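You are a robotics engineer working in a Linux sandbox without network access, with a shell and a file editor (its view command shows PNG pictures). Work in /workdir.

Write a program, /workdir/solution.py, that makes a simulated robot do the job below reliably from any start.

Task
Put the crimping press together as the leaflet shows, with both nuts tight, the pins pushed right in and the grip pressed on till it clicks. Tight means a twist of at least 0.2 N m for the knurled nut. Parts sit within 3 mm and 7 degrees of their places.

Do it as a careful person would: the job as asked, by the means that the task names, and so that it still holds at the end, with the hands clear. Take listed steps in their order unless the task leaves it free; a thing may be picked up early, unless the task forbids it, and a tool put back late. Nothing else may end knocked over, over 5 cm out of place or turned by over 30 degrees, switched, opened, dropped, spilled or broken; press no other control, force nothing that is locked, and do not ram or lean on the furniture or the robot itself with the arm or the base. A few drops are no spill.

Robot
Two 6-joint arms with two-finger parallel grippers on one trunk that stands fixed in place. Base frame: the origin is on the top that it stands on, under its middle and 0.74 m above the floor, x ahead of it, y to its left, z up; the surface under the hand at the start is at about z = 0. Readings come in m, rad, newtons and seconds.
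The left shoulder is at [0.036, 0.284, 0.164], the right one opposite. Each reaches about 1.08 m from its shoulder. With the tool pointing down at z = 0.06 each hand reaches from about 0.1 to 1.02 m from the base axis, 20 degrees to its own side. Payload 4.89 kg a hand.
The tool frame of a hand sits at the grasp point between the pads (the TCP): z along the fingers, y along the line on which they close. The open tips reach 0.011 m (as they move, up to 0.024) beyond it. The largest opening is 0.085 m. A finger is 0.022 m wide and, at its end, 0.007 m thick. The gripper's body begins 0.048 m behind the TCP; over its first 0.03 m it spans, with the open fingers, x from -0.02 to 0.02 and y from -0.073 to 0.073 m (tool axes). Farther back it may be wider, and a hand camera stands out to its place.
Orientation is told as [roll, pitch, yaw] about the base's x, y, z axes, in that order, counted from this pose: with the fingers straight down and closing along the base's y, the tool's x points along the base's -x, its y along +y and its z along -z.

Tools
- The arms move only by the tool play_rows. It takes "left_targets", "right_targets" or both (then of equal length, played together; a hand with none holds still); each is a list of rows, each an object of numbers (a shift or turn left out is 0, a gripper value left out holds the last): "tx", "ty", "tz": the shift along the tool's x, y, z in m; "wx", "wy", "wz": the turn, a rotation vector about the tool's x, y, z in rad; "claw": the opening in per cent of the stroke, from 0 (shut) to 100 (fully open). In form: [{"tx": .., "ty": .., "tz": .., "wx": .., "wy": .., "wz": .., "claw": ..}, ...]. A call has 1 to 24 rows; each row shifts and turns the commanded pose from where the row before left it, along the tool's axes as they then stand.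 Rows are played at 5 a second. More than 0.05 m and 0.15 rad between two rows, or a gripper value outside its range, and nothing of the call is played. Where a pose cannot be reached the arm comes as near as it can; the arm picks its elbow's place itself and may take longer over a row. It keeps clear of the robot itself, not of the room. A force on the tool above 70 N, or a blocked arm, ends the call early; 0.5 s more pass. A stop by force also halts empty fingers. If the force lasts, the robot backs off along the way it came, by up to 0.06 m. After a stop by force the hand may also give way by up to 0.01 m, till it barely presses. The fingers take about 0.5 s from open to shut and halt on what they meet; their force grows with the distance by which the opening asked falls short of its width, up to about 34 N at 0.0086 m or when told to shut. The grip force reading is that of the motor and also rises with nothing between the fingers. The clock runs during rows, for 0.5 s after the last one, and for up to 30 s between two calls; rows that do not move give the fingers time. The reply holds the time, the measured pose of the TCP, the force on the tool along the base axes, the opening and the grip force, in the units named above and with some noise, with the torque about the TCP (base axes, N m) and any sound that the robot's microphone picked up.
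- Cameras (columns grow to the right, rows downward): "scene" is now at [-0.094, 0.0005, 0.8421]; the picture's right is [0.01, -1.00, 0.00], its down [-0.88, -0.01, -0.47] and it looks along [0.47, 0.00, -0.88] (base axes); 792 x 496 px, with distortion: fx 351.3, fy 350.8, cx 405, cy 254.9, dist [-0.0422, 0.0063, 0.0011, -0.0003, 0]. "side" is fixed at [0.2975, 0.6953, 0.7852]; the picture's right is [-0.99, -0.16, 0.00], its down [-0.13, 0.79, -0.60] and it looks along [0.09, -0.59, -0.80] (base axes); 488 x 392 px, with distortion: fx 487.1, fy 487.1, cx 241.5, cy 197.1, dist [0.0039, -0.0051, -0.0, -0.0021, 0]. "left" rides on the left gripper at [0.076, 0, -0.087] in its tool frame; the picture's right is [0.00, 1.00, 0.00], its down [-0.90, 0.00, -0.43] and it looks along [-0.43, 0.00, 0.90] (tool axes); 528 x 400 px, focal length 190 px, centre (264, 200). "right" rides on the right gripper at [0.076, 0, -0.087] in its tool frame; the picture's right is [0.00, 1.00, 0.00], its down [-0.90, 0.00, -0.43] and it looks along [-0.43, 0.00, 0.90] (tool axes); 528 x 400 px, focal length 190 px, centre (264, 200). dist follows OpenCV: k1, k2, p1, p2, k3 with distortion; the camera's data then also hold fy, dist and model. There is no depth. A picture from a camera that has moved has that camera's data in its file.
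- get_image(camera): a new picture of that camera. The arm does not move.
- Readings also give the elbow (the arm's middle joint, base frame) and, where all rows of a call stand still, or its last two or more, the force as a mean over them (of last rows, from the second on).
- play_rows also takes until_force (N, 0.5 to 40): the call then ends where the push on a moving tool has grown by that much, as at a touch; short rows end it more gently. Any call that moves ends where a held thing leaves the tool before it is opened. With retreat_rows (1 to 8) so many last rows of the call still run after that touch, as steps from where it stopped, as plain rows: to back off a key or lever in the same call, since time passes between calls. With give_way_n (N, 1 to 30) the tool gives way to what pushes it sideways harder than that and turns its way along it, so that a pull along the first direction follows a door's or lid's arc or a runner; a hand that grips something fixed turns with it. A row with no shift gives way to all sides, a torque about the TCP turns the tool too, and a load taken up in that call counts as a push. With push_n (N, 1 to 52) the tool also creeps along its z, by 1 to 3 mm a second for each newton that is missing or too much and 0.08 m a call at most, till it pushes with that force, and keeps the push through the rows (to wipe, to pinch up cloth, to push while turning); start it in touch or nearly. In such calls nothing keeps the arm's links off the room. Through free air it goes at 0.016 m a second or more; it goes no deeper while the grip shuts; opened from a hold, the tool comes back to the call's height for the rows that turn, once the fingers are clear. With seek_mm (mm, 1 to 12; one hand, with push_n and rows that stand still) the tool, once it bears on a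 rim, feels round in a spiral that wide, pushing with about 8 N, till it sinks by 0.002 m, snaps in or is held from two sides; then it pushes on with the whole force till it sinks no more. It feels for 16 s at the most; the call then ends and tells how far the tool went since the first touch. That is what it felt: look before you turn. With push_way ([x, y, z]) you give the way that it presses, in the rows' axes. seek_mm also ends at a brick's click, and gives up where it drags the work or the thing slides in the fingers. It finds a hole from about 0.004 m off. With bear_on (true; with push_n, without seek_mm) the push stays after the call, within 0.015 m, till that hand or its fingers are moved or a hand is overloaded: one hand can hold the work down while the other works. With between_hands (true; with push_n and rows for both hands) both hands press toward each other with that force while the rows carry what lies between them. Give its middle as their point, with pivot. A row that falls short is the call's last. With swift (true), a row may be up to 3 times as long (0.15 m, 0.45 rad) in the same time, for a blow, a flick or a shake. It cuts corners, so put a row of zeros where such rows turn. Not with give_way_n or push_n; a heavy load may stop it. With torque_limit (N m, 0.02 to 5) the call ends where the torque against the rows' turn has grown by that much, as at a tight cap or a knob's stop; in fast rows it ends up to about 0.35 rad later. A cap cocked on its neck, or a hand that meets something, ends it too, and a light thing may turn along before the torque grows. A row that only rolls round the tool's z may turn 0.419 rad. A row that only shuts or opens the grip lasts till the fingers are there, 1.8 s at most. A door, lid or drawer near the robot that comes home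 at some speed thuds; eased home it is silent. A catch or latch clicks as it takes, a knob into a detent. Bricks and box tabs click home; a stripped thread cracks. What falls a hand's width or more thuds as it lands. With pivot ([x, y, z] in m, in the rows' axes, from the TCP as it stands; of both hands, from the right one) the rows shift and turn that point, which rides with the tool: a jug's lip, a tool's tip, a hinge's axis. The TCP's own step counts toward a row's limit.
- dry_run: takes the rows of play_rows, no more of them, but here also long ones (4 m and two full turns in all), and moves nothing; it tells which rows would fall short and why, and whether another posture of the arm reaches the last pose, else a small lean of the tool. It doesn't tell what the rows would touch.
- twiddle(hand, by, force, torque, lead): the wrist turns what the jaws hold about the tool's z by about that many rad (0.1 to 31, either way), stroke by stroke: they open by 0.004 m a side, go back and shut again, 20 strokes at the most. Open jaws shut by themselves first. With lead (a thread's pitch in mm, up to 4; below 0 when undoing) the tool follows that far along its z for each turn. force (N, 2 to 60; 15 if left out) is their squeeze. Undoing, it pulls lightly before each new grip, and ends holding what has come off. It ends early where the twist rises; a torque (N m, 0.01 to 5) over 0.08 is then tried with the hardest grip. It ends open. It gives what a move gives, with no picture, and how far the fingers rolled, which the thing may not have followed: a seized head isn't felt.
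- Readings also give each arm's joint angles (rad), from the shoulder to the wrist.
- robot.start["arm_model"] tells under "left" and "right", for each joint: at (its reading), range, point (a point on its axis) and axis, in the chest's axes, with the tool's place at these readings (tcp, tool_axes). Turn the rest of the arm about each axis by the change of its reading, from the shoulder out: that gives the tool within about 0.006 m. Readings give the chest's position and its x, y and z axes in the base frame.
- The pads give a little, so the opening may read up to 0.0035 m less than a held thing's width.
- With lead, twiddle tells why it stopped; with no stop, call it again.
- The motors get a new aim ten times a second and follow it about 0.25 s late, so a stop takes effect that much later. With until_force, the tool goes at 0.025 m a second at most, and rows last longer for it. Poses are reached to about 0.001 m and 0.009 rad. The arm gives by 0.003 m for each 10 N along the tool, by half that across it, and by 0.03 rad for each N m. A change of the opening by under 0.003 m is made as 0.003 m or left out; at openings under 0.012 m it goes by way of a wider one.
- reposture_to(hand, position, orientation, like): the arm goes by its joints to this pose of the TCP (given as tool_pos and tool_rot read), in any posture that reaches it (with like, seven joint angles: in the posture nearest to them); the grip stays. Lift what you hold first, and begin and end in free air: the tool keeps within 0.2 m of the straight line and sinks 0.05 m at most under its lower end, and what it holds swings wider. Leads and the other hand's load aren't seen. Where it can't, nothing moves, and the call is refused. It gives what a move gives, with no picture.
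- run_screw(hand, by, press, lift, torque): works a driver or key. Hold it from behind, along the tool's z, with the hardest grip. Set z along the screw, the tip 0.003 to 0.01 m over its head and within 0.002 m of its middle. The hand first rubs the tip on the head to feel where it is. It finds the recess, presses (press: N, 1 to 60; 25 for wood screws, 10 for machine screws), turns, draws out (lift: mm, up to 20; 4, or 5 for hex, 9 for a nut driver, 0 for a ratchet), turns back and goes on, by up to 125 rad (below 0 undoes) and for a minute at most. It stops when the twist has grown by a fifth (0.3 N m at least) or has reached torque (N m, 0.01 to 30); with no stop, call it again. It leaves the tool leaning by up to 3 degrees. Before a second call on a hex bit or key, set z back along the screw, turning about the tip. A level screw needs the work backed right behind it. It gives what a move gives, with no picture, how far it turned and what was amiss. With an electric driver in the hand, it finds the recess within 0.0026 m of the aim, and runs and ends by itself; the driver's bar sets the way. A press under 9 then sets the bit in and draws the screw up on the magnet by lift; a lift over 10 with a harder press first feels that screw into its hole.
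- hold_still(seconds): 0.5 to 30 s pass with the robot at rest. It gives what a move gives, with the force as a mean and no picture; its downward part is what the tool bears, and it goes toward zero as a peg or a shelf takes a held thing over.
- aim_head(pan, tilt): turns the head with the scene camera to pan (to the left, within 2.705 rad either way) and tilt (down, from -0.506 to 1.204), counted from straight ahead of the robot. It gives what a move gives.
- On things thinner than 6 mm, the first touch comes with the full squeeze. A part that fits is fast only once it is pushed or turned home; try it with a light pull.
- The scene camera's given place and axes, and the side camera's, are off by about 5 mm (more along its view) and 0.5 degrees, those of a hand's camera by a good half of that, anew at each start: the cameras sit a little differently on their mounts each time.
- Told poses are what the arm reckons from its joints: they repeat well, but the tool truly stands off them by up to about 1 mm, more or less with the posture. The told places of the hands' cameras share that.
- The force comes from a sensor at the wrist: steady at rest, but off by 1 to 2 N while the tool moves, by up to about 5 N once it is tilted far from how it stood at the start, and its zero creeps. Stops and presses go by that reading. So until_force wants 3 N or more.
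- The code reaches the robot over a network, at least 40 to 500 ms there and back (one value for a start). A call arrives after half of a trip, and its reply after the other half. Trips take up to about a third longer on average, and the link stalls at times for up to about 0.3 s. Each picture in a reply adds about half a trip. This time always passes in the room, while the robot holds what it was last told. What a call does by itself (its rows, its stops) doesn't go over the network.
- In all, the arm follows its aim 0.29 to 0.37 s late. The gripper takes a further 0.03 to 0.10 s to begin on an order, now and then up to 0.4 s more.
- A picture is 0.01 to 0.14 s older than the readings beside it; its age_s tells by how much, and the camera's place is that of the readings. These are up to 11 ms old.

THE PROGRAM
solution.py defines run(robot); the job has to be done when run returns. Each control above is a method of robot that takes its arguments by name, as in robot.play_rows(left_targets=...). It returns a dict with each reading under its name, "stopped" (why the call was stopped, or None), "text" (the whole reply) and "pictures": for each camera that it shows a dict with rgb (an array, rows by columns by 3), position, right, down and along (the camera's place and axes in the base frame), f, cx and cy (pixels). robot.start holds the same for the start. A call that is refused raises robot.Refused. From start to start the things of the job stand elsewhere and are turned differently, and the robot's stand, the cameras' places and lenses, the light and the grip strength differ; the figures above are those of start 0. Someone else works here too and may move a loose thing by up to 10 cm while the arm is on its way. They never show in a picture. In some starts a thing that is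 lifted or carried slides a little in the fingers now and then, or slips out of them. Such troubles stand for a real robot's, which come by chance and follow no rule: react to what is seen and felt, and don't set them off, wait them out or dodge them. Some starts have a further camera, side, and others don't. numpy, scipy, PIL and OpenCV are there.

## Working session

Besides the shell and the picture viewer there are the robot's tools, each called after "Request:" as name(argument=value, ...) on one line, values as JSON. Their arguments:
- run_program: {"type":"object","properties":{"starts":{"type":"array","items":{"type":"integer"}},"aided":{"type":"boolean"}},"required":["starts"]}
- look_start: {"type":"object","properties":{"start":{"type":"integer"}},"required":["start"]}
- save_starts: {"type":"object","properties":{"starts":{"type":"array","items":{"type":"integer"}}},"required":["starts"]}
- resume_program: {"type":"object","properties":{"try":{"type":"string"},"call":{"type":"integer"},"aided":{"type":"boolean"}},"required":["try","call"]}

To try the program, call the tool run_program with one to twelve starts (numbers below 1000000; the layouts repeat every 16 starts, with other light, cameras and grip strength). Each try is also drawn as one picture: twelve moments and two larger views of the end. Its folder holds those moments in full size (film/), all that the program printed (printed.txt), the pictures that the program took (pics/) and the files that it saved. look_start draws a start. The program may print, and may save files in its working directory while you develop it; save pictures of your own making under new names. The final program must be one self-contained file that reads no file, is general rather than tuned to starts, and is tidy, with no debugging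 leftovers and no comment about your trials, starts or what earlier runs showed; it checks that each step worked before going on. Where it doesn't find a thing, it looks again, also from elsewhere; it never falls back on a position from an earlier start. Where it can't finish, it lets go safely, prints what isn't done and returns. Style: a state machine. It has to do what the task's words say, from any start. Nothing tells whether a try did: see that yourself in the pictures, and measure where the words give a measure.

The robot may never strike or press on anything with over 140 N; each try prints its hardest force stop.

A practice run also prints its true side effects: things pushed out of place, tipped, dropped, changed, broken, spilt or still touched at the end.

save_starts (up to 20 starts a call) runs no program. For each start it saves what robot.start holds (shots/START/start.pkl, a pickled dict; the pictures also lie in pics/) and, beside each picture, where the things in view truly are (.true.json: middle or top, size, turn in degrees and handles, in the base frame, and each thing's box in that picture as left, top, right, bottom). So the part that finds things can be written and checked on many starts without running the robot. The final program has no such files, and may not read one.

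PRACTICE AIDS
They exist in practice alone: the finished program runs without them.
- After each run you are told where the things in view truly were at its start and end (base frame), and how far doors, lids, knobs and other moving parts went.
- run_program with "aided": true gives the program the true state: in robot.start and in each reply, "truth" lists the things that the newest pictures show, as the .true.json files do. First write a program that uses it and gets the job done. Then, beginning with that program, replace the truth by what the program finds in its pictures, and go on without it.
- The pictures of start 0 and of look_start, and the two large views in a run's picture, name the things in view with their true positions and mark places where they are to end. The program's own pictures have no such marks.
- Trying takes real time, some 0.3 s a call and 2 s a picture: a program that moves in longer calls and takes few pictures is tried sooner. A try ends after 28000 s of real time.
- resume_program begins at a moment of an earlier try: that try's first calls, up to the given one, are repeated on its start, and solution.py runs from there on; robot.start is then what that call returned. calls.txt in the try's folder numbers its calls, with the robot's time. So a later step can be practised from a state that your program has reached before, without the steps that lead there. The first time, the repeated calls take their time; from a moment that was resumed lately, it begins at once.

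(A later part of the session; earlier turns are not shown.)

Request:
run_program(starts=[300,301,302,303,304,305,306,307,308,309,310,311], aided=true)

```text
start 300: the program ran to its end; ended at 1770 s after 736 calls; force stops 0; side effects: none; picture: runs/030_start300/film.png
truly, at the start (base frame, m): anvil die middle [0.309, 0.144, 0.02], turned -29.0 degrees; die pin middle [0.463, 0.115, 0.057], turned -90.0 degrees; spring seat middle [0.198, 0.074, 0.006], turned 124.0 degrees; return spring middle [0.253, 0.227, 0.029], turned -178.0 degrees; guide bush middle [0.494, -0.117, 0.019], turned -163.0 degrees; spring seat middle [0.221, 0.276, 0.015], turned -90.0 degrees; return spring middle [0.228, -0.117, 0.029], turned 95.0 degrees; guide bush middle [0.411, 0.1, 0.019], turned -40.0 degrees; ram plate middle [0.395, 0.291, 0.017], turned 17.0 degrees; crimping punch middle [0.409, 0.195, 0.034], turned 156.0 degrees; thrust cap middle [0.223, -0.341, 0.025], turned -107.0 degrees; press head middle [0.42, -0.092, 0.029], turned 108.0 degrees; cam lever middle [0.435, -0.297, 0.047], turned -90.0 degrees; pivot pin middle [0.35, -0.24, 0.025], turned -90.0 degrees; knurled nut middle [0.283, -0.215, 0.017], turned 38.0 degrees; knurled nut middle [0.236, -0.289, 0.017], turned -25.0 degrees
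truly, at the end (base frame, m): anvil die middle [0.333, -0.069, 0.044], turned 88.0 degrees; die pin middle [0.307, -0.068, 0.035], turned -73.0 degrees; spring seat middle [0.335, 0.007, 0.039], turned 123.0 degrees; return spring middle [0.331, -0.145, 0.065], turned -161.0 degrees; guide bush middle [0.33, -0.145, 0.094], turned 177.0 degrees; spring seat middle [0.33, -0.145, 0.039], turned -47.0 degrees; return spring middle [0.335, 0.007, 0.065], turned 63.0 degrees; guide bush middle [0.335, 0.007, 0.094], turned -11.0 degrees; ram plate middle [0.332, -0.069, 0.097], turned -92.0 degrees; crimping punch middle [0.332, -0.069, 0.089], turned 169.0 degrees; thrust cap middle [0.332, -0.069, 0.124], turned -155.0 degrees; press head middle [0.332, -0.069, 0.145], turned -92.0 degrees; cam lever middle [0.445, 0.191, 0.015], turned 167.0 degrees; pivot pin middle [0.352, -0.245, 0.027], turned -92.0 degrees; knurled nut middle [0.335, 0.007, 0.146], turned -12.0 degrees; knurled nut middle [0.33, -0.145, 0.146], turned -78.0 degrees
[350] DROP cam lever 10 9 [ 319. -114.  225.]
[353] TRUE [([396, -164, 15], 91)]
[354] ALIGN: the cam lever slipped from the fingers
[363] the cam lever is not in its place
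[468] RELEASE: the left hand did not get through: it is off its way
[728] there is no way to take the cam lever as it seems to lie
[736] not done: cam lever, pivot pin, grip
[736] clock 1769.7 real 3185 cpu 468

start 301: the program ran to its end; ended at 1037 s after 483 calls; force stops 0; side effects: none; picture: runs/030_start301/film.png
truly, at the start (base frame, m): anvil die middle [0.219, 0.025, 0.02], turned -143.0 degrees; die pin middle [0.463, 0.115, 0.057], turned -90.0 degrees; spring seat middle [0.241, 0.195, 0.015], turned -62.0 degrees; return spring middle [0.217, 0.271, 0.029], turned -136.0 degrees; guide bush middle [0.396, 0.018, 0.019], turned -163.0 degrees; spring seat middle [0.204, 0.128, 0.012], turned 74.0 degrees; return spring middle [0.459, 0.27, 0.029], turned 39.0 degrees; guide bush middle [0.484, 0.057, 0.019], turned 160.0 degrees; ram plate middle [0.374, 0.283, 0.017], turned -66.0 degrees; crimping punch middle [0.301, 0.149, 0.034], turned 15.0 degrees; thrust cap middle [0.211, -0.425, 0.025], turned 72.0 degrees; press head middle [0.483, -0.069, 0.029], turned -84.0 degrees; cam lever middle [0.435, -0.297, 0.047], turned -90.0 degrees; pivot pin middle [0.35, -0.24, 0.025], turned -90.0 degrees; knurled nut middle [0.197, -0.205, 0.008], turned 145.0 degrees; knurled nut middle [0.2, -0.283, 0.01], turned -22.0 degrees
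truly, at the end (base frame, m): anvil die middle [0.32, -0.065, 0.044], turned -90.0 degrees; die pin middle [0.294, -0.065, 0.035], turned -61.0 degrees; spring seat middle [0.32, -0.141, 0.039], turned -34.0 degrees; return spring middle [0.321, 0.011, 0.065], turned -71.0 degrees; guide bush middle [0.32, 0.011, 0.094], turned -134.0 degrees; spring seat middle [0.32, 0.011, 0.039], turned 82.0 degrees; return spring middle [0.321, -0.141, 0.065], turned 70.0 degrees; guide bush middle [0.32, -0.141, 0.094], turned -166.0 degrees; ram plate middle [0.32, -0.065, 0.097], turned -90.0 degrees; crimping punch middle [0.32, -0.065, 0.089], turned 50.0 degrees; thrust cap middle [0.32, -0.065, 0.124], turned 41.0 degrees; press head middle [0.32, -0.066, 0.145], turned -90.0 degrees; cam lever middle [0.321, -0.112, 0.173], turned -90.0 degrees; pivot pin middle [0.314, -0.065, 0.152], turned -89.0 degrees; knurled nut middle [0.32, 0.011, 0.146], turned 122.0 degrees; knurled nut middle [0.32, -0.141, 0.146], turned -83.0 degrees
[359] DROP cam lever 8 9 [ 320. -114.  226.]
[362] TRUE [([391, -250, 20], 96)]
[363] ALIGN: the cam lever slipped from the fingers
[372] the cam lever is not in its place
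[483] the press is assembled
[483] clock 1037.2 real 2084 cpu 190

start 302: the program ran to its end; ended at 1542 s after 610 calls; force stops 0; side effects: none; picture: runs/030_start302/film.png
truly, at the start (base frame, m): anvil die middle [0.28, 0.261, 0.02], turned -15.0 degrees; die pin middle [0.463, 0.215, 0.057], turned -90.0 degrees; spring seat middle [0.225, 0.054, 0.015], turned -18.0 degrees; return spring middle [0.408, 0.279, 0.029], turned 141.0 degrees; guide bush middle [0.44, 0.156, 0.019], turned -163.0 degrees; spring seat middle [0.256, 0.366, 0.015], turned 91.0 degrees; return spring middle [0.23, 0.007, 0.029], turned 163.0 degrees; guide bush middle [0.497, 0.182, 0.019], turned 4.0 degrees; ram plate middle [0.402, 0.428, 0.016], turned 48.0 degrees; crimping punch middle [0.51, 0.332, 0.025], turned -179.0 degrees; thrust cap middle [0.074, -0.261, 0.016], turned -137.0 degrees; press head middle [0.45, 0.035, 0.029], turned -90.0 degrees; cam lever middle [0.435, -0.197, 0.047], turned -90.0 degrees; pivot pin middle [0.35, -0.14, 0.025], turned -90.0 degrees; knurled nut middle [0.317, -0.098, 0.017], turned -156.0 degrees; knurled nut middle [0.255, -0.18, 0.017], turned -90.0 degrees
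truly, at the end (base frame, m): anvil die middle [0.32, 0.035, 0.044], turned 90.0 degrees; die pin middle [0.294, 0.035, 0.035], turned -75.0 degrees; spring seat middle [0.32, 0.111, 0.039], turned 20.0 degrees; return spring middle [0.319, -0.041, 0.065], turned 157.0 degrees; guide bush middle [0.32, 0.11, 0.094], turned -102.0 degrees; spring seat middle [0.319, -0.041, 0.039], turned 109.0 degrees; return spring middle [0.32, 0.111, 0.065], turned -145.0 degrees; guide bush middle [0.32, -0.041, 0.094], turned 17.0 degrees; ram plate middle [0.321, 0.035, 0.097], turned -90.0 degrees; crimping punch middle [0.321, 0.035, 0.089], turned -166.0 degrees; thrust cap middle [0.32, 0.035, 0.124], turned 132.0 degrees; press head middle [0.32, 0.034, 0.145], turned -90.0 degrees; cam lever middle [0.329, -0.015, 0.165], turned 172.0 degrees; pivot pin middle [0.345, -0.14, 0.027], turned -90.0 degrees; knurled nut middle [0.32, 0.111, 0.146], turned -131.0 degrees; knurled nut middle [0.32, -0.041, 0.146], turned -143.0 degrees
[39] ALIGN: the anvil die slipped from the fingers
[402] DROP cam lever 7 11 [343. -52. 225.]
[405] TRUE [([413, -174, 20], 96)]
[406] ALIGN: the cam lever slipped from the fingers
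[419] the cam lever is not where it was
[446] INSERT: the cam lever stopped -9.7 mm short of its place
[452] the cam lever has slid in the fingers
[460] INSERT: the cam lever stopped -7.2 mm short of its place
[466] the cam lever has slid in the fingers
[478] the cam lever is not in its place
[609] the cam lever is not to be found
[610] not done: cam lever, pivot pin, grip
[610] clock 1541.5 real 3141 cpu 430

start 303: the program ran to its end; ended at 853 s after 430 calls; force stops 0; side effects: none; picture: runs/030_start303/film.png
truly, at the start (base frame, m): anvil die middle [0.223, 0.005, 0.02], turned -86.0 degrees; die pin middle [0.463, 0.215, 0.057], turned -90.0 degrees; spring seat middle [0.483, 0.299, 0.015], turned -92.0 degrees; return spring middle [0.3, 0.212, 0.029], turned -30.0 degrees; guide bush middle [0.423, 0.172, 0.019], turned 158.0 degrees; spring seat middle [0.225, 0.213, 0.015], turned 0.0 degrees; return spring middle [0.174, 0.132, 0.011], turned -90.0 degrees; guide bush middle [0.411, 0.113, 0.019], turned -170.0 degrees; ram plate middle [0.259, 0.377, 0.017], turned -71.0 degrees; crimping punch middle [0.215, 0.25, 0.034], turned 33.0 degrees; thrust cap middle [0.102, -0.256, 0.016], turned -19.0 degrees; press head middle [0.473, -0.024, 0.029], turned -99.0 degrees; cam lever middle [0.435, -0.197, 0.047], turned -90.0 degrees; pivot pin middle [0.35, -0.14, 0.025], turned -90.0 degrees; knurled nut middle [0.302, -0.178, 0.017], turned 76.0 degrees; knurled nut middle [0.199, -0.145, 0.009], turned 16.0 degrees
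truly, at the end (base frame, m): anvil die middle [0.32, 0.035, 0.044], turned -90.0 degrees; die pin middle [0.294, 0.035, 0.035], turned -81.0 degrees; spring seat middle [0.32, -0.041, 0.039], turned -133.0 degrees; return spring middle [0.32, 0.111, 0.065], turned 2.0 degrees; guide bush middle [0.32, -0.041, 0.094], turned 157.0 degrees; spring seat middle [0.32, 0.111, 0.039], turned 60.0 degrees; return spring middle [0.321, -0.041, 0.065], turned 0.0 degrees; guide bush middle [0.321, 0.111, 0.094], turned -141.0 degrees; ram plate middle [0.321, 0.035, 0.097], turned -90.0 degrees; crimping punch middle [0.321, 0.035, 0.089], turned 78.0 degrees; thrust cap middle [0.32, 0.035, 0.124], turned -107.0 degrees; press head middle [0.32, 0.034, 0.145], turned -90.0 degrees; cam lever middle [0.32, -0.012, 0.173], turned -92.0 degrees; pivot pin middle [0.314, 0.035, 0.152], turned -89.0 degrees; knurled nut middle [0.32, -0.041, 0.146], turned 25.0 degrees; knurled nut middle [0.32, 0.111, 0.146], turned -37.0 degrees
[350] DROP cam lever 6 9 [366. -87. 225.]
[353] TRUE [([435, -196, 47], 70)]
[354] ALIGN: the cam lever slipped from the fingers
[430] the press is assembled
[430] clock 853.0 real 1823 cpu 114

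start 304: the program ran to its end; ended at 1344 s after 604 calls; force stops 0; side effects: none; picture: runs/030_start304/film.png
truly, at the start (base frame, m): anvil die middle [0.225, 0.086, 0.02], turned 84.0 degrees; die pin middle [0.463, 0.215, 0.057], turned -90.0 degrees; spring seat middle [0.222, 0.377, 0.015], turned -91.0 degrees; return spring middle [0.279, -0.133, 0.029], turned -119.0 degrees; guide bush middle [0.392, -0.013, 0.019], turned 88.0 degrees; spring seat middle [0.243, 0.325, 0.015], turned -141.0 degrees; return spring middle [0.329, 0.178, 0.029], turned -148.0 degrees; guide bush middle [0.438, 0.164, 0.019], turned -158.0 degrees; ram plate middle [0.392, 0.407, 0.017], turned -6.0 degrees; crimping punch middle [0.537, 0.283, 0.007], turned -117.0 degrees; thrust cap middle [0.224, -0.278, 0.025], turned -80.0 degrees; press head middle [0.472, 0.008, 0.029], turned -93.0 degrees; cam lever middle [0.435, -0.197, 0.047], turned -90.0 degrees; pivot pin middle [0.35, -0.14, 0.025], turned -90.0 degrees; knurled nut middle [0.2, -0.133, 0.01], turned -70.0 degrees; knurled nut middle [0.317, -0.19, 0.017], turned -26.0 degrees
truly, at the end (base frame, m): anvil die middle [0.32, 0.036, 0.044], turned 90.0 degrees; die pin middle [0.294, 0.035, 0.035], turned -70.0 degrees; spring seat middle [0.32, -0.041, 0.039], turned -49.0 degrees; return spring middle [0.321, -0.04, 0.065], turned -148.0 degrees; guide bush middle [0.32, -0.04, 0.094], turned 118.0 degrees; spring seat middle [0.32, 0.111, 0.039], turned -106.0 degrees; return spring middle [0.32, 0.111, 0.065], turned -106.0 degrees; guide bush middle [0.32, 0.112, 0.094], turned -174.0 degrees; ram plate middle [0.32, 0.036, 0.097], turned -90.0 degrees; crimping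 punch middle [0.32, 0.036, 0.089], turned -172.0 degrees; thrust cap middle [0.32, 0.035, 0.124], turned -125.0 degrees; press head middle [0.32, 0.035, 0.145], turned -90.0 degrees; cam lever middle [0.319, -0.011, 0.173], turned -88.0 degrees; pivot pin middle [0.314, 0.035, 0.152], turned -91.0 degrees; knurled nut middle [0.32, 0.111, 0.146], turned -121.0 degrees; knurled nut middle [0.32, -0.041, 0.146], turned -64.0 degrees
[38] PICK: the anvil die slipped from the fingers
[57] ALIGN: the anvil die slipped from the fingers
[227] the guide bush has slid in the fingers
[321] the press head has slid in the fingers
[327] INSERT: the press head stopped 3.8 mm short of its place
[333] the press head has slid in the fingers
[354] the knurled nut has slid in the fingers
[452] DROP cam lever 7 11 [342. -50. 225.]
[455] TRUE [([414, -200, 20], 96)]
[456] ALIGN: the cam lever slipped from the fingers
[604] the press is assembled
[604] clock 1344.4 real 2600 cpu 247

start 305: the program ran to its end; ended at 1416 s after 619 calls; force stops 0; side effects: none; picture: runs/030_start305/film.png
truly, at the start (base frame, m): anvil die middle [0.211, 0.154, 0.02], turned -65.0 degrees; die pin middle [0.463, 0.115, 0.057], turned -90.0 degrees; spring seat middle [0.314, 0.106, 0.015], turned -71.0 degrees; return spring middle [0.447, 0.264, 0.029], turned 167.0 degrees; guide bush middle [0.424, 0.125, 0.019], turned 151.0 degrees; spring seat middle [0.274, 0.151, 0.015], turned 67.0 degrees; return spring middle [0.325, 0.157, 0.029], turned -90.0 degrees; guide bush middle [0.449, 0.071, 0.019], turned 48.0 degrees; ram plate middle [0.256, 0.299, 0.017], turned 153.0 degrees; crimping punch middle [0.428, 0.176, 0.034], turned -176.0 degrees; thrust cap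 middle [0.213, -0.417, 0.025], turned 155.0 degrees; press head middle [0.395, -0.056, 0.029], turned 92.0 degrees; cam lever middle [0.435, -0.297, 0.047], turned -90.0 degrees; pivot pin middle [0.35, -0.24, 0.025], turned -90.0 degrees; knurled nut middle [0.199, -0.205, 0.009], turned -30.0 degrees; knurled nut middle [0.255, -0.28, 0.017], turned -90.0 degrees
truly, at the end (base frame, m): anvil die middle [0.32, -0.065, 0.044], turned -90.0 degrees; die pin middle [0.294, -0.065, 0.035], turned -65.0 degrees; spring seat middle [0.32, 0.011, 0.039], turned -48.0 degrees; return spring middle [0.319, -0.141, 0.065], turned 180.0 degrees; guide bush middle [0.32, -0.141, 0.094], turned 150.0 degrees; spring seat middle [0.32, -0.141, 0.039], turned 103.0 degrees; return spring middle [0.319, 0.011, 0.065], turned -72.0 degrees; guide bush middle [0.32, 0.011, 0.094], turned 136.0 degrees; ram plate middle [0.32, -0.065, 0.097], turned 90.0 degrees; crimping punch middle [0.32, -0.065, 0.089], turned -166.0 degrees; thrust cap middle [0.32, -0.065, 0.124], turned 125.0 degrees; press head middle [0.319, -0.065, 0.145], turned -90.0 degrees; cam lever middle [0.319, -0.111, 0.173], turned -91.0 degrees; pivot pin middle [0.314, -0.065, 0.152], turned -90.0 degrees; knurled nut middle [0.32, 0.011, 0.146], turned -89.0 degrees; knurled nut middle [0.32, -0.141, 0.146], turned -122.0 degrees
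[46] the anvil die has slid in the fingers
[138] the return spring has slid in the fingers
[285] the knurled nut has slid in the fingers
[382] DROP cam lever 9 11 [ 320. -113.  226.]
[385] TRUE [([324, -138, 163], 107)]
[386] ALIGN: the cam lever slipped from the fingers
[395] the cam lever is not in its place
[619] the press is assembled
[619] clock 1415.6 real 2606 cpu 327

start 306: the program ran to its end; ended at 928 s after 451 calls; force stops 0; side effects: none; picture: runs/030_start306/film.png
truly, at the start (base frame, m): anvil die middle [0.423, 0.214, 0.02], turned 101.0 degrees; die pin middle [0.463, 0.115, 0.057], turned -90.0 degrees; spring seat middle [0.203, 0.08, 0.011], turned -19.0 degrees; return spring middle [0.308, -0.201, 0.029], turned 129.0 degrees; guide bush middle [0.388, -0.073, 0.019], turned -88.0 degrees; spring seat middle [0.242, 0.179, 0.015], turned -24.0 degrees; return spring middle [0.336, 0.145, 0.029], turned -136.0 degrees; guide bush middle [0.404, 0.035, 0.019], turned -148.0 degrees; ram plate middle [0.34, 0.292, 0.017], turned -81.0 degrees; crimping punch middle [0.512, 0.228, 0.025], turned 136.0 degrees; thrust cap middle [0.144, -0.327, 0.016], turned -179.0 degrees; press head middle [0.45, -0.065, 0.029], turned -90.0 degrees; cam lever middle [0.435, -0.296, 0.047], turned -90.0 degrees; pivot pin middle [0.35, -0.24, 0.025], turned -90.0 degrees; knurled nut middle [0.23, -0.104, 0.017], turned -41.0 degrees; knurled nut middle [0.283, -0.276, 0.017], turned 134.0 degrees
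truly, at the end (base frame, m): anvil die middle [0.32, -0.065, 0.044], turned 90.0 degrees; die pin middle [0.294, -0.065, 0.035], turned -74.0 degrees; spring seat middle [0.32, 0.011, 0.039], turned 15.0 degrees; return spring middle [0.321, -0.14, 0.065], turned 109.0 degrees; guide bush middle [0.32, -0.141, 0.094], turned -118.0 degrees; spring seat middle [0.32, -0.141, 0.039], turned 10.0 degrees; return spring middle [0.321, 0.011, 0.065], turned -109.0 degrees; guide bush middle [0.32, 0.011, 0.094], turned -116.0 degrees; ram plate middle [0.32, -0.064, 0.097], turned -90.0 degrees; crimping punch middle [0.32, -0.064, 0.089], turned 149.0 degrees; thrust cap middle [0.32, -0.064, 0.124], turned 126.0 degrees; press head middle [0.32, -0.064, 0.145], turned -90.0 degrees; cam lever middle [0.32, -0.111, 0.173], turned -92.0 degrees; pivot pin middle [0.314, -0.064, 0.152], turned -90.0 degrees; knurled nut middle [0.32, 0.011, 0.146], turned -90.0 degrees; knurled nut middle [0.32, -0.141, 0.146], turned 101.0 degrees
[37] PICK: the fingers missed the anvil die
[371] DROP cam lever 3 9 [ 436. -298.  225.]
[374] TRUE [([435, -297, 47], 70)]
[375] ALIGN: the cam lever slipped from the fingers
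[451] the press is assembled
[451] clock 928.3 real 1879 cpu 112

start 307: the program ran to its end; ended at 1198 s after 464 calls; force stops 0; side effects: none; picture: runs/030_start307/film.png
truly, at the start (base frame, m): anvil die middle [0.22, 0.08, 0.02], turned 57.0 degrees; die pin middle [0.463, 0.115, 0.057], turned -90.0 degrees; spring seat middle [0.279, 0.079, 0.015], turned 138.0 degrees; return spring middle [0.512, 0.247, 0.02], turned 101.0 degrees; guide bush middle [0.429, 0.081, 0.019], turned -69.0 degrees; spring seat middle [0.214, 0.252, 0.015], turned -122.0 degrees; return spring middle [0.23, -0.037, 0.029], turned -46.0 degrees; guide bush middle [0.393, -0.074, 0.019], turned -122.0 degrees; ram plate middle [0.348, 0.321, 0.016], turned -23.0 degrees; crimping punch middle [0.324, 0.184, 0.034], turned 134.0 degrees; thrust cap middle [0.285, -0.342, 0.025], turned 146.0 degrees; press head middle [0.482, -0.166, 0.029], turned 89.0 degrees; cam lever middle [0.435, -0.297, 0.047], turned -90.0 degrees; pivot pin middle [0.35, -0.24, 0.025], turned -90.0 degrees; knurled nut middle [0.23, -0.104, 0.017], turned -102.0 degrees; knurled nut middle [0.249, -0.267, 0.017], turned -100.0 degrees
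truly, at the end (base frame, m): anvil die middle [0.32, -0.065, 0.044], turned 90.0 degrees; die pin middle [0.294, -0.065, 0.035], turned -64.0 degrees; spring seat middle [0.321, 0.011, 0.039], turned 165.0 degrees; return spring middle [0.32, -0.141, 0.065], turned 106.0 degrees; guide bush middle [0.32, -0.141, 0.094], turned -68.0 degrees; spring seat middle [0.32, -0.141, 0.039], turned -71.0 degrees; return spring middle [0.321, 0.011, 0.065], turned -91.0 degrees; guide bush middle [0.321, 0.011, 0.094], turned -135.0 degrees; ram plate middle [0.321, -0.064, 0.097], turned -90.0 degrees; crimping punch middle [0.32, -0.065, 0.089], turned 164.0 degrees; thrust cap middle [0.32, -0.065, 0.124], turned 131.0 degrees; press head middle [0.32, -0.065, 0.145], turned -90.0 degrees; cam lever middle [0.32, -0.111, 0.173], turned -95.0 degrees; pivot pin middle [0.314, -0.065, 0.152], turned -90.0 degrees; knurled nut middle [0.32, 0.011, 0.146], turned -152.0 degrees; knurled nut middle [0.32, -0.141, 0.146], turned -131.0 degrees
[157] INSERT: the guide bush stopped 3.2 mm short of its place
[164] the guide bush has slid in the fingers
[379] DROP cam lever 5 9 [ 388. -224.  226.]
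[382] TRUE [([436, -297, 45], 81)]
[383] ALIGN: the cam lever slipped from the fingers
[464] the press is assembled
[464] clock 1197.9 real 2335 cpu 114

start 308: the program ran to its end; ended at 1239 s after 539 calls; force stops 0; side effects: none; picture: runs/030_start308/film.png
truly, at the start (base frame, m): anvil die middle [0.202, 0.155, 0.02], turned 71.0 degrees; die pin middle [0.413, 0.115, 0.057], turned -90.0 degrees; spring seat middle [0.449, 0.206, 0.015], turned 158.0 degrees; return spring middle [0.484, 0.262, 0.011], turned 87.0 degrees; guide bush middle [0.351, -0.123, 0.019], turned 146.0 degrees; spring seat middle [0.389, 0.248, 0.015], turned 18.0 degrees; return spring middle [0.186, 0.253, 0.029], turned 0.0 degrees; guide bush middle [0.409, 0.081, 0.019], turned 66.0 degrees; ram plate middle [0.31, 0.339, 0.015], turned 109.0 degrees; crimping punch middle [0.263, 0.102, 0.034], turned 58.0 degrees; thrust cap middle [0.261, -0.418, 0.025], turned -103.0 degrees; press head middle [0.4, -0.065, 0.029], turned -90.0 degrees; cam lever middle [0.385, -0.297, 0.047], turned -90.0 degrees; pivot pin middle [0.3, -0.24, 0.025], turned -90.0 degrees; knurled nut middle [0.238, -0.216, 0.017], turned -176.0 degrees; knurled nut middle [0.205, -0.28, 0.017], turned -90.0 degrees
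truly, at the end (base frame, m): anvil die middle [0.27, -0.065, 0.044], turned 90.0 degrees; die pin middle [0.244, -0.065, 0.035], turned -72.0 degrees; spring seat middle [0.27, 0.011, 0.039], turned 164.0 degrees; return spring middle [0.27, -0.14, 0.065], turned -170.0 degrees; guide bush middle [0.27, -0.141, 0.094], turned 106.0 degrees; spring seat middle [0.27, -0.14, 0.039], turned 35.0 degrees; return spring middle [0.269, 0.011, 0.065], turned 72.0 degrees; guide bush middle [0.27, 0.011, 0.094], turned 167.0 degrees; ram plate middle [0.27, -0.064, 0.097], turned 90.0 degrees; crimping punch middle [0.27, -0.065, 0.089], turned 84.0 degrees; thrust cap middle [0.27, -0.065, 0.124], turned -118.0 degrees; press head middle [0.27, -0.064, 0.145], turned -90.0 degrees; cam lever middle [0.27, -0.111, 0.173], turned -91.0 degrees; pivot pin middle [0.264, -0.064, 0.152], turned -90.0 degrees; knurled nut middle [0.27, 0.011, 0.146], turned 141.0 degrees; knurled nut middle [0.27, -0.141, 0.146], turned -160.0 degrees
[139] the guide bush is not where it was
[384] DROP cam lever 4 9 [ 362. -261.  226.]
[387] TRUE [([410, -298, 20], 96)]
[388] ALIGN: the cam lever slipped from the fingers
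[432] the cam lever has slid in the fingers
[539] the press is assembled
[539] clock 1239.0 real 2552 cpu 185

start 309: the program ran to its end; ended at 940 s after 456 calls; force stops 0; side effects: none; picture: runs/030_start309/film.png
truly, at the start (base frame, m): anvil die middle [0.275, 0.205, 0.02], turned -179.0 degrees; die pin middle [0.463, 0.215, 0.057], turned -90.0 degrees; spring seat middle [0.211, 0.008, 0.015], turned 168.0 degrees; return spring middle [0.235, 0.055, 0.029], turned 1.0 degrees; guide bush middle [0.491, 0.168, 0.019], turned 37.0 degrees; spring seat middle [0.423, 0.3, 0.015], turned 160.0 degrees; return spring middle [0.228, 0.135, 0.029], turned 123.0 degrees; guide bush middle [0.389, 0.18, 0.019], turned 42.0 degrees; ram plate middle [0.3, 0.403, 0.017], turned -49.0 degrees; crimping punch middle [0.199, 0.251, 0.025], turned 69.0 degrees; thrust cap middle [0.27, -0.272, 0.025], turned 25.0 degrees; press head middle [0.45, 0.035, 0.029], turned -90.0 degrees; cam lever middle [0.435, -0.197, 0.047], turned -90.0 degrees; pivot pin middle [0.35, -0.14, 0.025], turned -90.0 degrees; knurled nut middle [0.309, -0.097, 0.017], turned 107.0 degrees; knurled nut middle [0.245, -0.17, 0.017], turned 145.0 degrees
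truly, at the end (base frame, m): anvil die middle [0.32, 0.035, 0.044], turned -90.0 degrees; die pin middle [0.294, 0.035, 0.035], turned -75.0 degrees; spring seat middle [0.32, 0.111, 0.039], turned -171.0 degrees; return spring middle [0.319, -0.04, 0.065], turned 37.0 degrees; guide bush middle [0.32, -0.041, 0.094], turned 48.0 degrees; spring seat middle [0.32, -0.041, 0.039], turned 169.0 degrees; return spring middle [0.32, 0.112, 0.065], turned 148.0 degrees; guide bush middle [0.32, 0.111, 0.094], turned 56.0 degrees; ram plate middle [0.32, 0.035, 0.097], turned -90.0 degrees; crimping punch middle [0.32, 0.035, 0.089], turned 141.0 degrees; thrust cap middle [0.32, 0.035, 0.124], turned -7.0 degrees; press head middle [0.32, 0.035, 0.145], turned -90.0 degrees; cam lever middle [0.32, -0.011, 0.173], turned -92.0 degrees; pivot pin middle [0.314, 0.035, 0.152], turned -90.0 degrees; knurled nut middle [0.32, 0.111, 0.146], turned 141.0 degrees; knurled nut middle [0.32, -0.041, 0.146], turned 94.0 degrees
[230] the press head is not where it was
[375] DROP cam lever 7 9 [343. -50. 227.]
[378] TRUE [([412, -174, 20], 96)]
[379] ALIGN: the cam lever slipped from the fingers
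[400] the cam lever has slid in the fingers
[456] the press is assembled
[456] clock 939.6 real 1989 cpu 118

start 310: the program ran to its end; ended at 1127 s after 512 calls; force stops 0; side effects: none; picture: runs/030_start310/film.png
truly, at the start (base frame, m): anvil die middle [0.223, -0.016, 0.02], turned 141.0 degrees; die pin middle [0.463, 0.115, 0.057], turned -90.0 degrees; spring seat middle [0.203, 0.09, 0.012], turned 57.0 degrees; return spring middle [0.325, 0.095, 0.029], turned -90.0 degrees; guide bush middle [0.488, 0.008, 0.019], turned -50.0 degrees; spring seat middle [0.425, 0.199, 0.015], turned 74.0 degrees; return spring middle [0.284, 0.074, 0.029], turned 95.0 degrees; guide bush middle [0.385, 0.12, 0.019], turned -19.0 degrees; ram plate middle [0.28, 0.284, 0.017], turned 145.0 degrees; crimping punch middle [0.481, 0.259, 0.034], turned -61.0 degrees; thrust cap middle [0.177, -0.399, 0.016], turned -55.0 degrees; press head middle [0.427, -0.099, 0.029], turned -90.0 degrees; cam lever middle [0.435, -0.297, 0.047], turned -90.0 degrees; pivot pin middle [0.35, -0.24, 0.025], turned -90.0 degrees; knurled nut middle [0.194, -0.249, 0.013], turned -89.0 degrees; knurled nut middle [0.231, -0.298, 0.017], turned -10.0 degrees
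truly, at the end (base frame, m): anvil die middle [0.32, -0.064, 0.044], turned 90.0 degrees; die pin middle [0.295, -0.064, 0.035], turned -58.0 degrees; spring seat middle [0.321, 0.012, 0.039], turned 75.0 degrees; return spring middle [0.32, -0.14, 0.065], turned -75.0 degrees; guide bush middle [0.32, -0.14, 0.094], turned -19.0 degrees; spring seat middle [0.32, -0.14, 0.039], turned 87.0 degrees; return spring middle [0.321, 0.011, 0.065], turned 134.0 degrees; guide bush middle [0.32, 0.012, 0.094], turned 9.0 degrees; ram plate middle [0.32, -0.064, 0.097], turned 90.0 degrees; crimping punch middle [0.32, -0.063, 0.089], turned -55.0 degrees; thrust cap middle [0.321, -0.064, 0.124], turned -73.0 degrees; press head middle [0.32, -0.064, 0.145], turned -90.0 degrees; cam lever middle [0.32, -0.11, 0.173], turned -92.0 degrees; pivot pin middle [0.314, -0.063, 0.152], turned -91.0 degrees; knurled nut middle [0.32, -0.14, 0.146], turned -37.0 degrees; knurled nut middle [0.32, 0.012, 0.146], turned -58.0 degrees
[385] DROP cam lever 6 11 [ 367. -187.  226.]
[388] TRUE [([468, -322, 15], 91)]
[389] ALIGN: the cam lever slipped from the fingers
[496] the grip has slid in the fingers
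[512] the press is assembled
[512] clock 1126.5 real 2447 cpu 173

start 311: the program ran to its end; ended at 1273 s after 518 calls; force stops 0; side effects: none; picture: runs/030_start311/film.png
truly, at the start (base frame, m): anvil die middle [0.231, 0.101, 0.02], turned 35.0 degrees; die pin middle [0.463, 0.115, 0.057], turned -90.0 degrees; spring seat middle [0.321, 0.061, 0.015], turned 85.0 degrees; return spring middle [0.221, 0.045, 0.029], turned 102.0 degrees; guide bush middle [0.403, -0.155, 0.019], turned 123.0 degrees; spring seat middle [0.229, 0.254, 0.015], turned -114.0 degrees; return spring middle [0.427, 0.204, 0.029], turned 43.0 degrees; guide bush middle [0.397, 0.139, 0.019], turned 11.0 degrees; ram plate middle [0.376, 0.291, 0.017], turned -29.0 degrees; crimping punch middle [0.51, 0.197, 0.025], turned -92.0 degrees; thrust cap middle [0.194, -0.41, 0.019], turned -179.0 degrees; press head middle [0.45, -0.065, 0.029], turned -90.0 degrees; cam lever middle [0.435, -0.297, 0.047], turned -90.0 degrees; pivot pin middle [0.35, -0.24, 0.025], turned -90.0 degrees; knurled nut middle [0.214, -0.178, 0.017], turned 126.0 degrees; knurled nut middle [0.293, -0.259, 0.017], turned 81.0 degrees
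truly, at the end (base frame, m): anvil die middle [0.32, -0.065, 0.044], turned 90.0 degrees; die pin middle [0.294, -0.065, 0.035], turned -65.0 degrees; spring seat middle [0.321, 0.011, 0.039], turned 18.0 degrees; return spring middle [0.32, 0.011, 0.065], turned 142.0 degrees; guide bush middle [0.32, -0.141, 0.094], turned 105.0 degrees; spring seat middle [0.32, -0.141, 0.039], turned -72.0 degrees; return spring middle [0.32, -0.141, 0.065], turned 73.0 degrees; guide bush middle [0.32, 0.011, 0.094], turned 42.0 degrees; ram plate middle [0.321, -0.065, 0.097], turned -90.0 degrees; crimping punch middle [0.321, -0.066, 0.089], turned -77.0 degrees; thrust cap middle [0.321, -0.065, 0.124], turned 167.0 degrees; press head middle [0.32, -0.065, 0.145], turned -91.0 degrees; cam lever middle [0.32, -0.111, 0.173], turned -95.0 degrees; pivot pin middle [0.314, -0.064, 0.152], turned -91.0 degrees; knurled nut middle [0.321, 0.011, 0.146], turned 68.0 degrees; knurled nut middle [0.32, -0.141, 0.146], turned 43.0 degrees
[225] the thrust cap has slid in the fingers
[370] DROP cam lever 4 11 [ 413. -260.  226.]
[373] TRUE [([458, -299, 20], 96)]
[374] ALIGN: the cam lever slipped from the fingers
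[518] the press is assembled
[518] clock 1273.1 real 2722 cpu 211
```

```bash
cd /workdir; ls runs/030_start300 | head -20; awk -F'[][]' '$2>=345' runs/030_start300/notes.txt | cut -c1-200 | head -150
```

```text
calls.txt
dev.pkl
film
film.png
notes.txt
pics
printed.txt
solution.py
  [37 92s] grip 24.1 24 <[-0.17  0.91  0.46] [-4  2 -4]> [0.4 0.3 0.5] 44.9
  [41 102s] TRUE held [-0.06 -1.04 -0.77] tilt 0 0.3
  [41 102s] frame 0.35 [0.49 0.16 0.34] [ 1.56 -0.02 -2.26]
  [41 102s] in hand 136 165 0.41 0.49 drift 0.9 <[-2.25  0.09  2.23] [ 4 28 -4]>
  [45 108s] level <[-0.08 -0.29  0.45] [-1  5 -1]> [ 0.1 -0.1 -0.1]
  [46 109s] advance 35 left 34.92 <[-0.    0.12  0.23] [-1 -2  0]> [-0.1 -0.5  0.2] [0.02 0.07 0.02]
  [47 111s] advance 4.0 left 4.22 <[-0.    0.18  0.15] [-1 -2  0]> [-0.7 -0.1  0.1] [ 0.   -0.02  0.01]
  [48 114s] advance -5.8 left 0.62 <[-0.    0.09  0.25] [-1  0 -2]> [-1.4  0.2  0.3] [0.02 0.02 0.01]
  [51 117s] frame 0.29 [0.28 0.29 0.13] [ 0.63 -0.06 -1.29]
  [51 117s] check [156.98   0.57  -0.29] [156.98   0.57  -0.29]
  [51 117s] == die pin  left cost 4.2 hold 1.4 lean 0->0 short 0.0 [463. 115.  57.]
  [53 122s] refit 1 51 0.48 [ 0.22  0.01 -0.04] 0.0 True
  [56 127s] grip 13.9 14 <[0.11 0.03 0.51] [ 1 -2  6]> [-0.5  0.3  0.5] 44.6
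  [59 133s] TRUE held [ 0.39 -1.09 -0.71] tilt 0 0.2
  [59 133s] frame 0.27 [0.59 0.26 0.42] [ 0.81 -0.02 -1.12]
  [59 133s] in hand 67 82 0.52 0.63 drift 0.8 <[ 2.7  -0.2  -2.12] [ -4 -33  -5]>
  [61 136s] advance 17 left 16.5 <[ 0.04 -0.17 -0.  ] [-2  5  1]> [-0.2 -0.2 -0.4] [ 0.01 -0.03  0.  ]
  [62 137s] advance 10 left 9.8 <[ 0.24  0.23 -0.  ] [-2 -4  1]> [-0.5 -0.3  0. ] [0.07 0.04 0.05]
  [63 138s] advance 4.0 left 3.5 <[ 0.24  0.12 -0.  ] [ 0 -4  1]> [-0.2  0.3  0.1] [-0.03 -0.02  0.03]
  [64 141s] advance -11.0 left -0.1 <[ 0.15 -0.08 -0.  ] [ 0 -4  1]> [0.1 0.  1.3] [-0.04  0.    0.02]
  [67 145s] frame 0.29 [0.11 0.05 0.06] [ 0.33 -0.01 -0.63]
  [67 145s] check [57.69  0.52  0.02] [57.49  0.51  0.77]
  [67 145s] == spring seat  left cost 6.4 hold 1.4 lean 0->0 short 54.0 [198.  74.   6.]
  [69 155s] refit 1 88 0.47 [-0.07 -0.28 -0.17] 0.0 True
  [72 160s] grip 24.1 24 <[-0.34 -0.16 -0.95] [-6  0 -8]> [0.4 0.2 0.3] 45.2
  [75 165s] TRUE held [-0.52 -0.86 -0.65] tilt 0 0.3
  [75 165s] frame 0.3 [0.88 0.14 0.67] [ 1.53 -0.02 -2.  ]
  [75 165s] in hand 138 152 0.56 0.63 drift 0.6 <[ 2.16 -0.13 -2.02] [-15 -38   0]>
  [77 168s] advance 126.0 left 126.5 <[0.03 0.05 0.  ] [0 3 0]> [0.2 0.2 0.5] [-0.01  0.03  0.  ]
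  [78 169s] advance 119.0 left 119.2 <[-0.07 -0.16 -0.  ] [0 5 0]> [ 0.8  0.2 -0.1] [0.   0.11 0.  ]
  [79 171s] advance 95.0 left 94.2 <[ 0.15 -0.29  0.  ] [0 5 0]> [ 0.1  0.6 -0.1] [-0.1   0.02  0.  ]
  [80 173s] advance 88.0 left 89.6 <[-0.15 -0.3  -0.  ] [0 5 0]> [-0.2  0.6  0.9] [-0.01  0.02  0.03]
  [81 174s] advance 88.0 left 89.5 <[ 0.1 -0.   0. ] [0 5 0]> [-1.   0.9  2.8] [-0.01 -0.03  0.03]
  [82 182s] seek stopped in row 2 (left hand): it sank and bears again, or is held from two sides; the commanded pose is now the measured one left 46.9 <[0.92 0.45 0.  ] [ 1 -2  2]>
  [85 185s] frame 0.32 [0.52 0.24 0.21] [ 1.2  -0.04 -2.95]
  [85 185s] check [40.34  0.38 -0.04] [40.34  0.38 -0.04]
  [85 185s] == spring seat  left cost 7.1 hold 0.6 lean 10->10 short 52.0 [221. 276.  15.]
  [87 193s] refit 1 86 0.5 [-0.24  0.09 -0.08] 0.0 True
  [90 198s] grip 23.1 24 <[-0.71 -0.24 -0.22] [-2  1  5]> [0.4 0.6 0.2] 44.7
  [93 206s] TRUE held [-0.28 -0.72 -0.75] tilt 0 0.3
  [93 206s] frame 0.44 [ 0.5  -0.    0.23] [-0.04  0.    0.08]
  [93 206s] in hand 116 124 0.54 0.58 drift 0.5 <[ 1.09 -0.04 -2.05] [ 4 19  1]>
  [95 209s] advance 126.0 left 125.6 <[-0.6   0.31 -0.11] [-5 -6 -2]> [0.  1.1 0.2] [-0.13 -0.03  0.04]
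  [96 210s] advance 119.0 left 119.41 <[ 0.29 -0.08  0.05] [3 3 0]> [0.5 1.  0. ] [-0.14  0.06  0.02]
  [97 212s] advance 95.0 left 95.31 <[ 0.4  -0.37  0.07] [3 3 0]> [0.1 1.  0. ] [-0.11  0.    0.01]
  [98 213s] advance 88.0 left 88.41 <[ 0.2  -0.17  0.04] [3 3 0]> [ 0.4  1.4 -0.1] [-0.09  0.01  0.01]
  [99 216s] advance 52.0 left 53.0 <[ 0.12 -0.16  0.02] [0 3 0]> [1.3 3.8 1. ] [-0.06  0.03  0.02]
  [347 702s] grip 8.9 9 <[ 0.38 -0.26  0.33] [1 0 1]> [-0.1 -0.7  0.8] 44.8
  [351 708s] TRUE [([396, -164, 15], 91)]
  [358 717s] frame 0.34 [0.   0.2  0.08] [-0.02  0.73 -1.74]
  [358 717s] check [-22.83  -0.08   0.59] [-31.12  -0.1   24.84]
  [363 727s] frame 0.34 [0.   0.2  0.08] [-0.02  0.73 -1.74]
  [363 727s] frame 0.37 [-0.31 -0.01  0.02] [ 0.   -0.04  0.11]
  [363 727s] frame 0.31 [-0.22 -0.49  0.55] [-0.36 -0.74 -0.78]
  [363 727s] check [-76.23  -0.09   0.65] [-88.23  -0.09  16.42]
  [371 751s] gone pivot pin [ 350.26 -240.53   23.75] 0.34 [ 346.31 -239.37   26.67]
  [371 751s] search [319.82 -64.55 154.58] lacks ['cam lever']
  [407 822s] survey [319.9  -64.59  -0.62] lacks []
  [407 822s] == cam lever  right cost 12.3 hold 8.0 lean 2->5 short 0 [ 396. -163.   14.]
  [412 855s] refit 2 288 0.36 [-0.22 -0.68  1.55] 0.3 True
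  [415 860s] grip 8.9 9 <[0.34 0.07 0.65] [0 4 1]> [ 0.4 -0.2  1.1] 44.8
  [418 866s] TRUE held [ 0.39 -0.85 -0.27] tilt 95 89.9
  [418 866s] frame 0.35 [-0.84  0.02  0.04] [ 0.01 -0.85  0.91]
  [418 866s] in hand 48 72 0.16 0.24 drift 2.2 <[-0.14  0.33 -1.79] [-17 -28  31]>
  [420 869s] advance 13 left 13.44 <[-0.17 -0.24  0.01] [ 4  2 -2]> [ 0.3 -1.  -0.8] [0.09 0.07 0.04]
  [421 870s] advance 6 left 5.64 <[ 0.12 -0.13 -0.01] [-4  2 -2]> [ 0.4 -0.8 -1.1] [0.08 0.08 0.03]
  [422 872s] advance 4.0 left 4.04 <[ 0.02 -0.23 -0.  ] [-4  2 -2]> [ 0.6 -0.9 -0.5] [0.08 0.1  0.04]
  [423 873s] advance -4.2 left 0.74 <[-0.18 -0.33  0.01] [-4  2 -2]> [ 0.1 -0.8  0.4] [0.09 0.04 0.03]
  [433 895s] search [461.93 140.49  62.83] lacks []
  [433 895s] == cam lever REST left cost 16.6 hold 4.0 lean 45->45 short 6 [463.  91.  58.]
  [438 903s] refit 2 260 0.32 [-0.76  0.42  0.54] 0.4 True
  [441 908s] grip 8.9 9 <[ 0.41 -0.29  0.57] [ 0 -2  4]> [-0.2 -0.3  0.8] 44.5
  [445 918s] advance 6 left 6.86 <[-1.31 -0.03  0.08] [-1 -1  0]> [ 0.3  1.3 -2.3] [-0.28  0.04  0.05]
  [453 932s] search [287.16 250.02  24.23] lacks []
  [453 932s] == cam lever REST left cost 8.9 hold 1.1 lean 6->55 short 6 [331. 223.  20.]
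  [458 976s] refit 2 261 0.33 [-0.64  0.06 -0.04] 0.1 True
  [461 981s] grip 8.9 9 <[0.02 0.25 0.37] [-4  2 -4]> [-0.2  0.8  0.7] 44.9
  [465 992s] advance 6 left 6.56 <[ 0.38 -0.01  0.01] [-2 -3 -3]> [-0.2  2.2 -2.5] [-0.04  0.06  0.2 ]
  [476 1010s] search [329.8  225.42  22.19] lacks []
  [476 1010s] == cam lever  left cost 14.9 hold 9.4 lean 3->5 short 0 [350. 222.  13.]
  [481 1046s] refit 2 216 0.29 [0.15 0.31 1.43] 1.9 False
  [484 1051s] grip 8.9 9 <[ 0.28 -0.04  0.39] [ 0  5 -3]> [ 0.1  0.  -0.1] 44.7
  [487 1059s] TRUE held [-0.15  0.05 -0.45] tilt 94 90.1
  [487 1059s] frame -0.2 [-1.78 -0.16  0.1 ] [-0.   -0.39 -0.66]
  [487 1059s] in hand 81 154 0.18 0.36 drift 1.2 <[-3.6  -0.52 -0.57] [-2  7 32]>
  [489 1072s] frame -0.18 [0.4  1.16 0.87] [-0.69  0.03  0.28]
  [489 1072s] witness 114 186 0.18 0.29 <[-2.69 -0.2  -0.5 ] [-1 22 27]>
  [492 1081s] advance 13 left 13.38 <[-0.21  0.75 -0.01] [-1 -2  1]> [-0.3  0.9 -1.2] [-0.13 -0.06  0.02]
  [493 1083s] advance 6 left 5.98 <[-0.5  -0.46 -0.07] [-1 -2  1]> [-0.7  0.4 -1.1] [-0.08 -0.11  0.  ]
  [494 1084s] advance 4.0 left 4.18 <[-0.4  -0.16 -0.05] [-1 -4  1]> [-0.7  0.5 -1.4] [-0.07 -0.11  0.  ]
  [495 1086s] advance -4.2 left -2.22 <[0.79 0.03 0.1 ] [-1 -2  1]> [-0.6  0.2 -0.4] [-0.02 -0.1   0.01]
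  [504 1103s] gone cam lever [462.82  91.18  58.49] -0.0 [455.73  85.11  57.46]
  [504 1103s] search [461.06 140.31  62.89] lacks []
  [504 1103s] == cam lever  left cost 9.4 hold 4.0 lean 1->5 short 0 [442.  92.  15.]
  [508 1118s] refit 2 280 0.36 [ 0.04 -0.8   0.66] 2.2 False
  [511 1123s] grip 8.9 9 <[-0.21  0.32  0.2 ] [-4  2  3]> [-0.8  0.3  0. ] 44.9
  [515 1132s] TRUE held [ 0.14 -0.7  -0.14] tilt 95 90.0
  [515 1132s] frame 0.0 [-0.  0.  0.] [-0.  0. -0.]
  [515 1132s] in hand 94 130 0.18 0.26 drift 0.9 <[ 2.63 -0.36 -0.2 ] [ -2  -4 -11]>
  [517 1138s] frame 0.0 [-0.  0. -0.] [-0. -0. -0.]
  [517 1138s] witness 141 144 0.19 0.19 <[ 0.8  -0.26  0.02] [  1 -14 -18]>
  [520 1146s] advance 13 left 13.42 <[-0.51 -0.37 -0.05] [-1 -2  5]> [-0.5  0.3 -1.6] [ 0.05 -0.09  0.03]
  [521 1147s] advance 6 left 6.32 <[0.38 0.33 0.04] [ 0  5 -6]> [-0.3  0.2 -1.3] [ 0.05 -0.1   0.04]
  [522 1148s] advance 4.0 left 3.82 <[0.28 0.33 0.03] [ 0  5 -6]> [-0.2  0.1 -1.5] [ 0.04 -0.05  0.03]
  [523 1150s] advance -4.2 left 0.02 <[ 0.28 -0.06  0.03] [ 0  7 -6]> [-0.4  0.2 -0.9] [-0.02 -0.07  0.01]
  [532 1166s] gone cam lever [462.79 189.75  58.46] -0.08 [463.19 191.71  57.18]
  [532 1166s] search [462.8  140.47  62.79] lacks []
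  [532 1166s] == cam lever  left cost 15.3 hold 9.4 lean 3->5 short 0 [444. 191.  14.]
  [536 1193s] refit 2 224 0.28 [ 0.28 -0.17  0.94] 3.5 False
  [539 1198s] grip 8.9 9 <[ 0.09 -0.03  0.02] [ 3 -1 -3]> [-0.4  0.5  0.5] 44.4
  [543 1206s] TRUE held [-0.55  0.39 -0.34] tilt 94 90.1
  [543 1206s] frame -0.17 [ 0.95  0.53 -0.23] [-0.   -0.17 -0.4 ]
  [543 1206s] in hand 103 144 0.22 0.29 drift 0.9 <[-2.9  -0.51  0.18] [ 7 -2 28]>
  [545 1222s] frame -0.22 [-0.09  0.28 -0.  ] [ 0.19  0.06 -0.08]
  [545 1222s] witness 132 160 0.2 0.24 <[-1.47 -0.13  0.14] [ 7  6 20]>
  [548 1229s] advance 13 left 13.15 <[-0.19  0.32 -0.02] [3 6 5]> [-0.2  0.2 -1.1] [-0.08 -0.07  0.01]
  [549 1230s] advance 6 left 5.46 <[-0.19  0.01 -0.02] [-2 -5 -4]> [-0.2  0.2 -1.5] [-0.05 -0.04  0.02]
  [550 1233s] advance -4.2 left 0.06 <[-0.09  0.21 -0.01] [-2 -5 -4]> [ 0.2  0.2 -0.9] [-0.07 -0.01  0.02]
  [558 1247s] gone cam lever [462.82  91.18  58.49] -0.03 [453.97  85.44  57.71]
  [558 1247s] search [463.78 141.    62.56] lacks []
  [558 1247s] == cam lever  left cost 11.6 hold 5.4 lean 2->5 short 0 [442.  91.  15.]
  [562 1269s] refit 2 310 0.4 [ 0.12 -0.6   0.01] 0.4 True
  [565 1274s] grip 8.9 9 <[-0.75 -0.21  0.71] [5 1 3]> [-1.   0.   0.2] 44.8
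  [569 1283s] TRUE held [ 0.72 -0.28 -0.09] tilt 95 89.9
  [569 1283s] frame 0.0 [-0.  0. -0.] [-0.  0.  0.]
  [569 1283s] in hand 140 152 0.29 0.31 drift 0.5 <[ 0.73 -0.2  -0.14] [-3 12  3]>
  [571 1289s] frame 0.0 [-0.  0.  0.] [-0.  0.  0.]
  [571 1289s] witness 214 224 0.29 0.3 <[-0.36  0.   -0.02] [ 2 13  5]>
  [574 1296s] advance 13 left 13.55 <[-0.27  0.65 -0.02] [-2  2 -2]> [-0.2  0.  -1.7] [ 0.06 -0.05  0.03]
  [575 1298s] advance 6 left 6.25 <[-0.27 -0.75 -0.02] [ 7 -8 -2]> [-0.1 -0.1 -1.6] [ 0.09 -0.03  0.03]
  [576 1299s] advance 4.0 left 3.65 <[ 0.03 -0.55  0.  ] [ 7 -8 -2]> [ 0.1 -0.1 -1.7] [ 0.09 -0.01  0.02]
  [577 1300s] advance -4.2 left -0.15 <[-0.07 -0.45 -0.01] [ 7 -7 -2]> [ 0.   0.2 -0.1] [0. 0. 0.]
  [586 1317s] gone cam lever [462.79 189.75  58.46] -0.05 [453.94 182.04  57.7 ]
  [586 1317s] search [462.8  140.47  62.79] lacks ['cam lever']
  [618 1391s] gone grip [ 392.91 -363.87   20.66] 0.99 [ 395.49 -370.25   20.64]
  [618 1391s] gone pivot pin [ 346.29 -239.54   26.73] 0.36 [ 352.99 -244.51   26.7 ]
  [618 1391s] survey [319.9  -64.59  -0.62] lacks []
  [618 1391s] == cam lever  left cost 13.9 hold 8.0 lean 5->5 short 0 [445. 192.  14.]
  [624 1433s] refit 2 251 0.31 [-0.81  0.08  0.02] 0.5 True
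  [627 1438s] grip 8.9 9 <[-0.04  0.25 -0.27] [ 1 -1  0]> [0.6 0.4 0.2] 44.2
  [631 1447s] TRUE held [-0.43 -0.06 -1.25] tilt 95 90.1
  [631 1447s] frame -0.18 [ 0.1   0.91 -0.33] [-0.   -0.12 -0.32]
  [631 1447s] in hand 169 186 0.33 0.36 drift 0.7 <[-2.5  -0.3   0.09] [ 5 -6 17]>
  [633 1460s] frame -0.21 [-0.15  0.27 -0.14] [-6.56 -2.1   2.87]
  [633 1460s] witness 188 197 0.28 0.29 <[-1.58 -0.1   0.04] [ 4 -2 13]>
  [636 1468s] advance 13 left 13.24 <[ 0.46 -0.61  0.04] [-2  4  1]> [ 0.1 -0.1 -1.2] [-0.05  0.    0.02]
  [637 1469s] advance 6 left 5.94 <[-0.73  0.49 -0.07] [5 2 2]> [ 0.2 -0.2 -1.4] [-0.02  0.01  0.02]
  [638 1470s] advance 4.0 left 4.14 <[-0.73  0.59 -0.07] [5 2 2]> [-0.1  0.4 -1.4] [-0.1  -0.02  0.02]
  [639 1472s] advance -4.2 left -0.86 <[-0.92  0.68 -0.08] [5 6 1]> [0.2 0.4 0.3] [-0.02  0.08  0.04]
  [648 1490s] gone cam lever [462.82  91.18  58.49] -0.06 [462.45  93.22  61.14]
```

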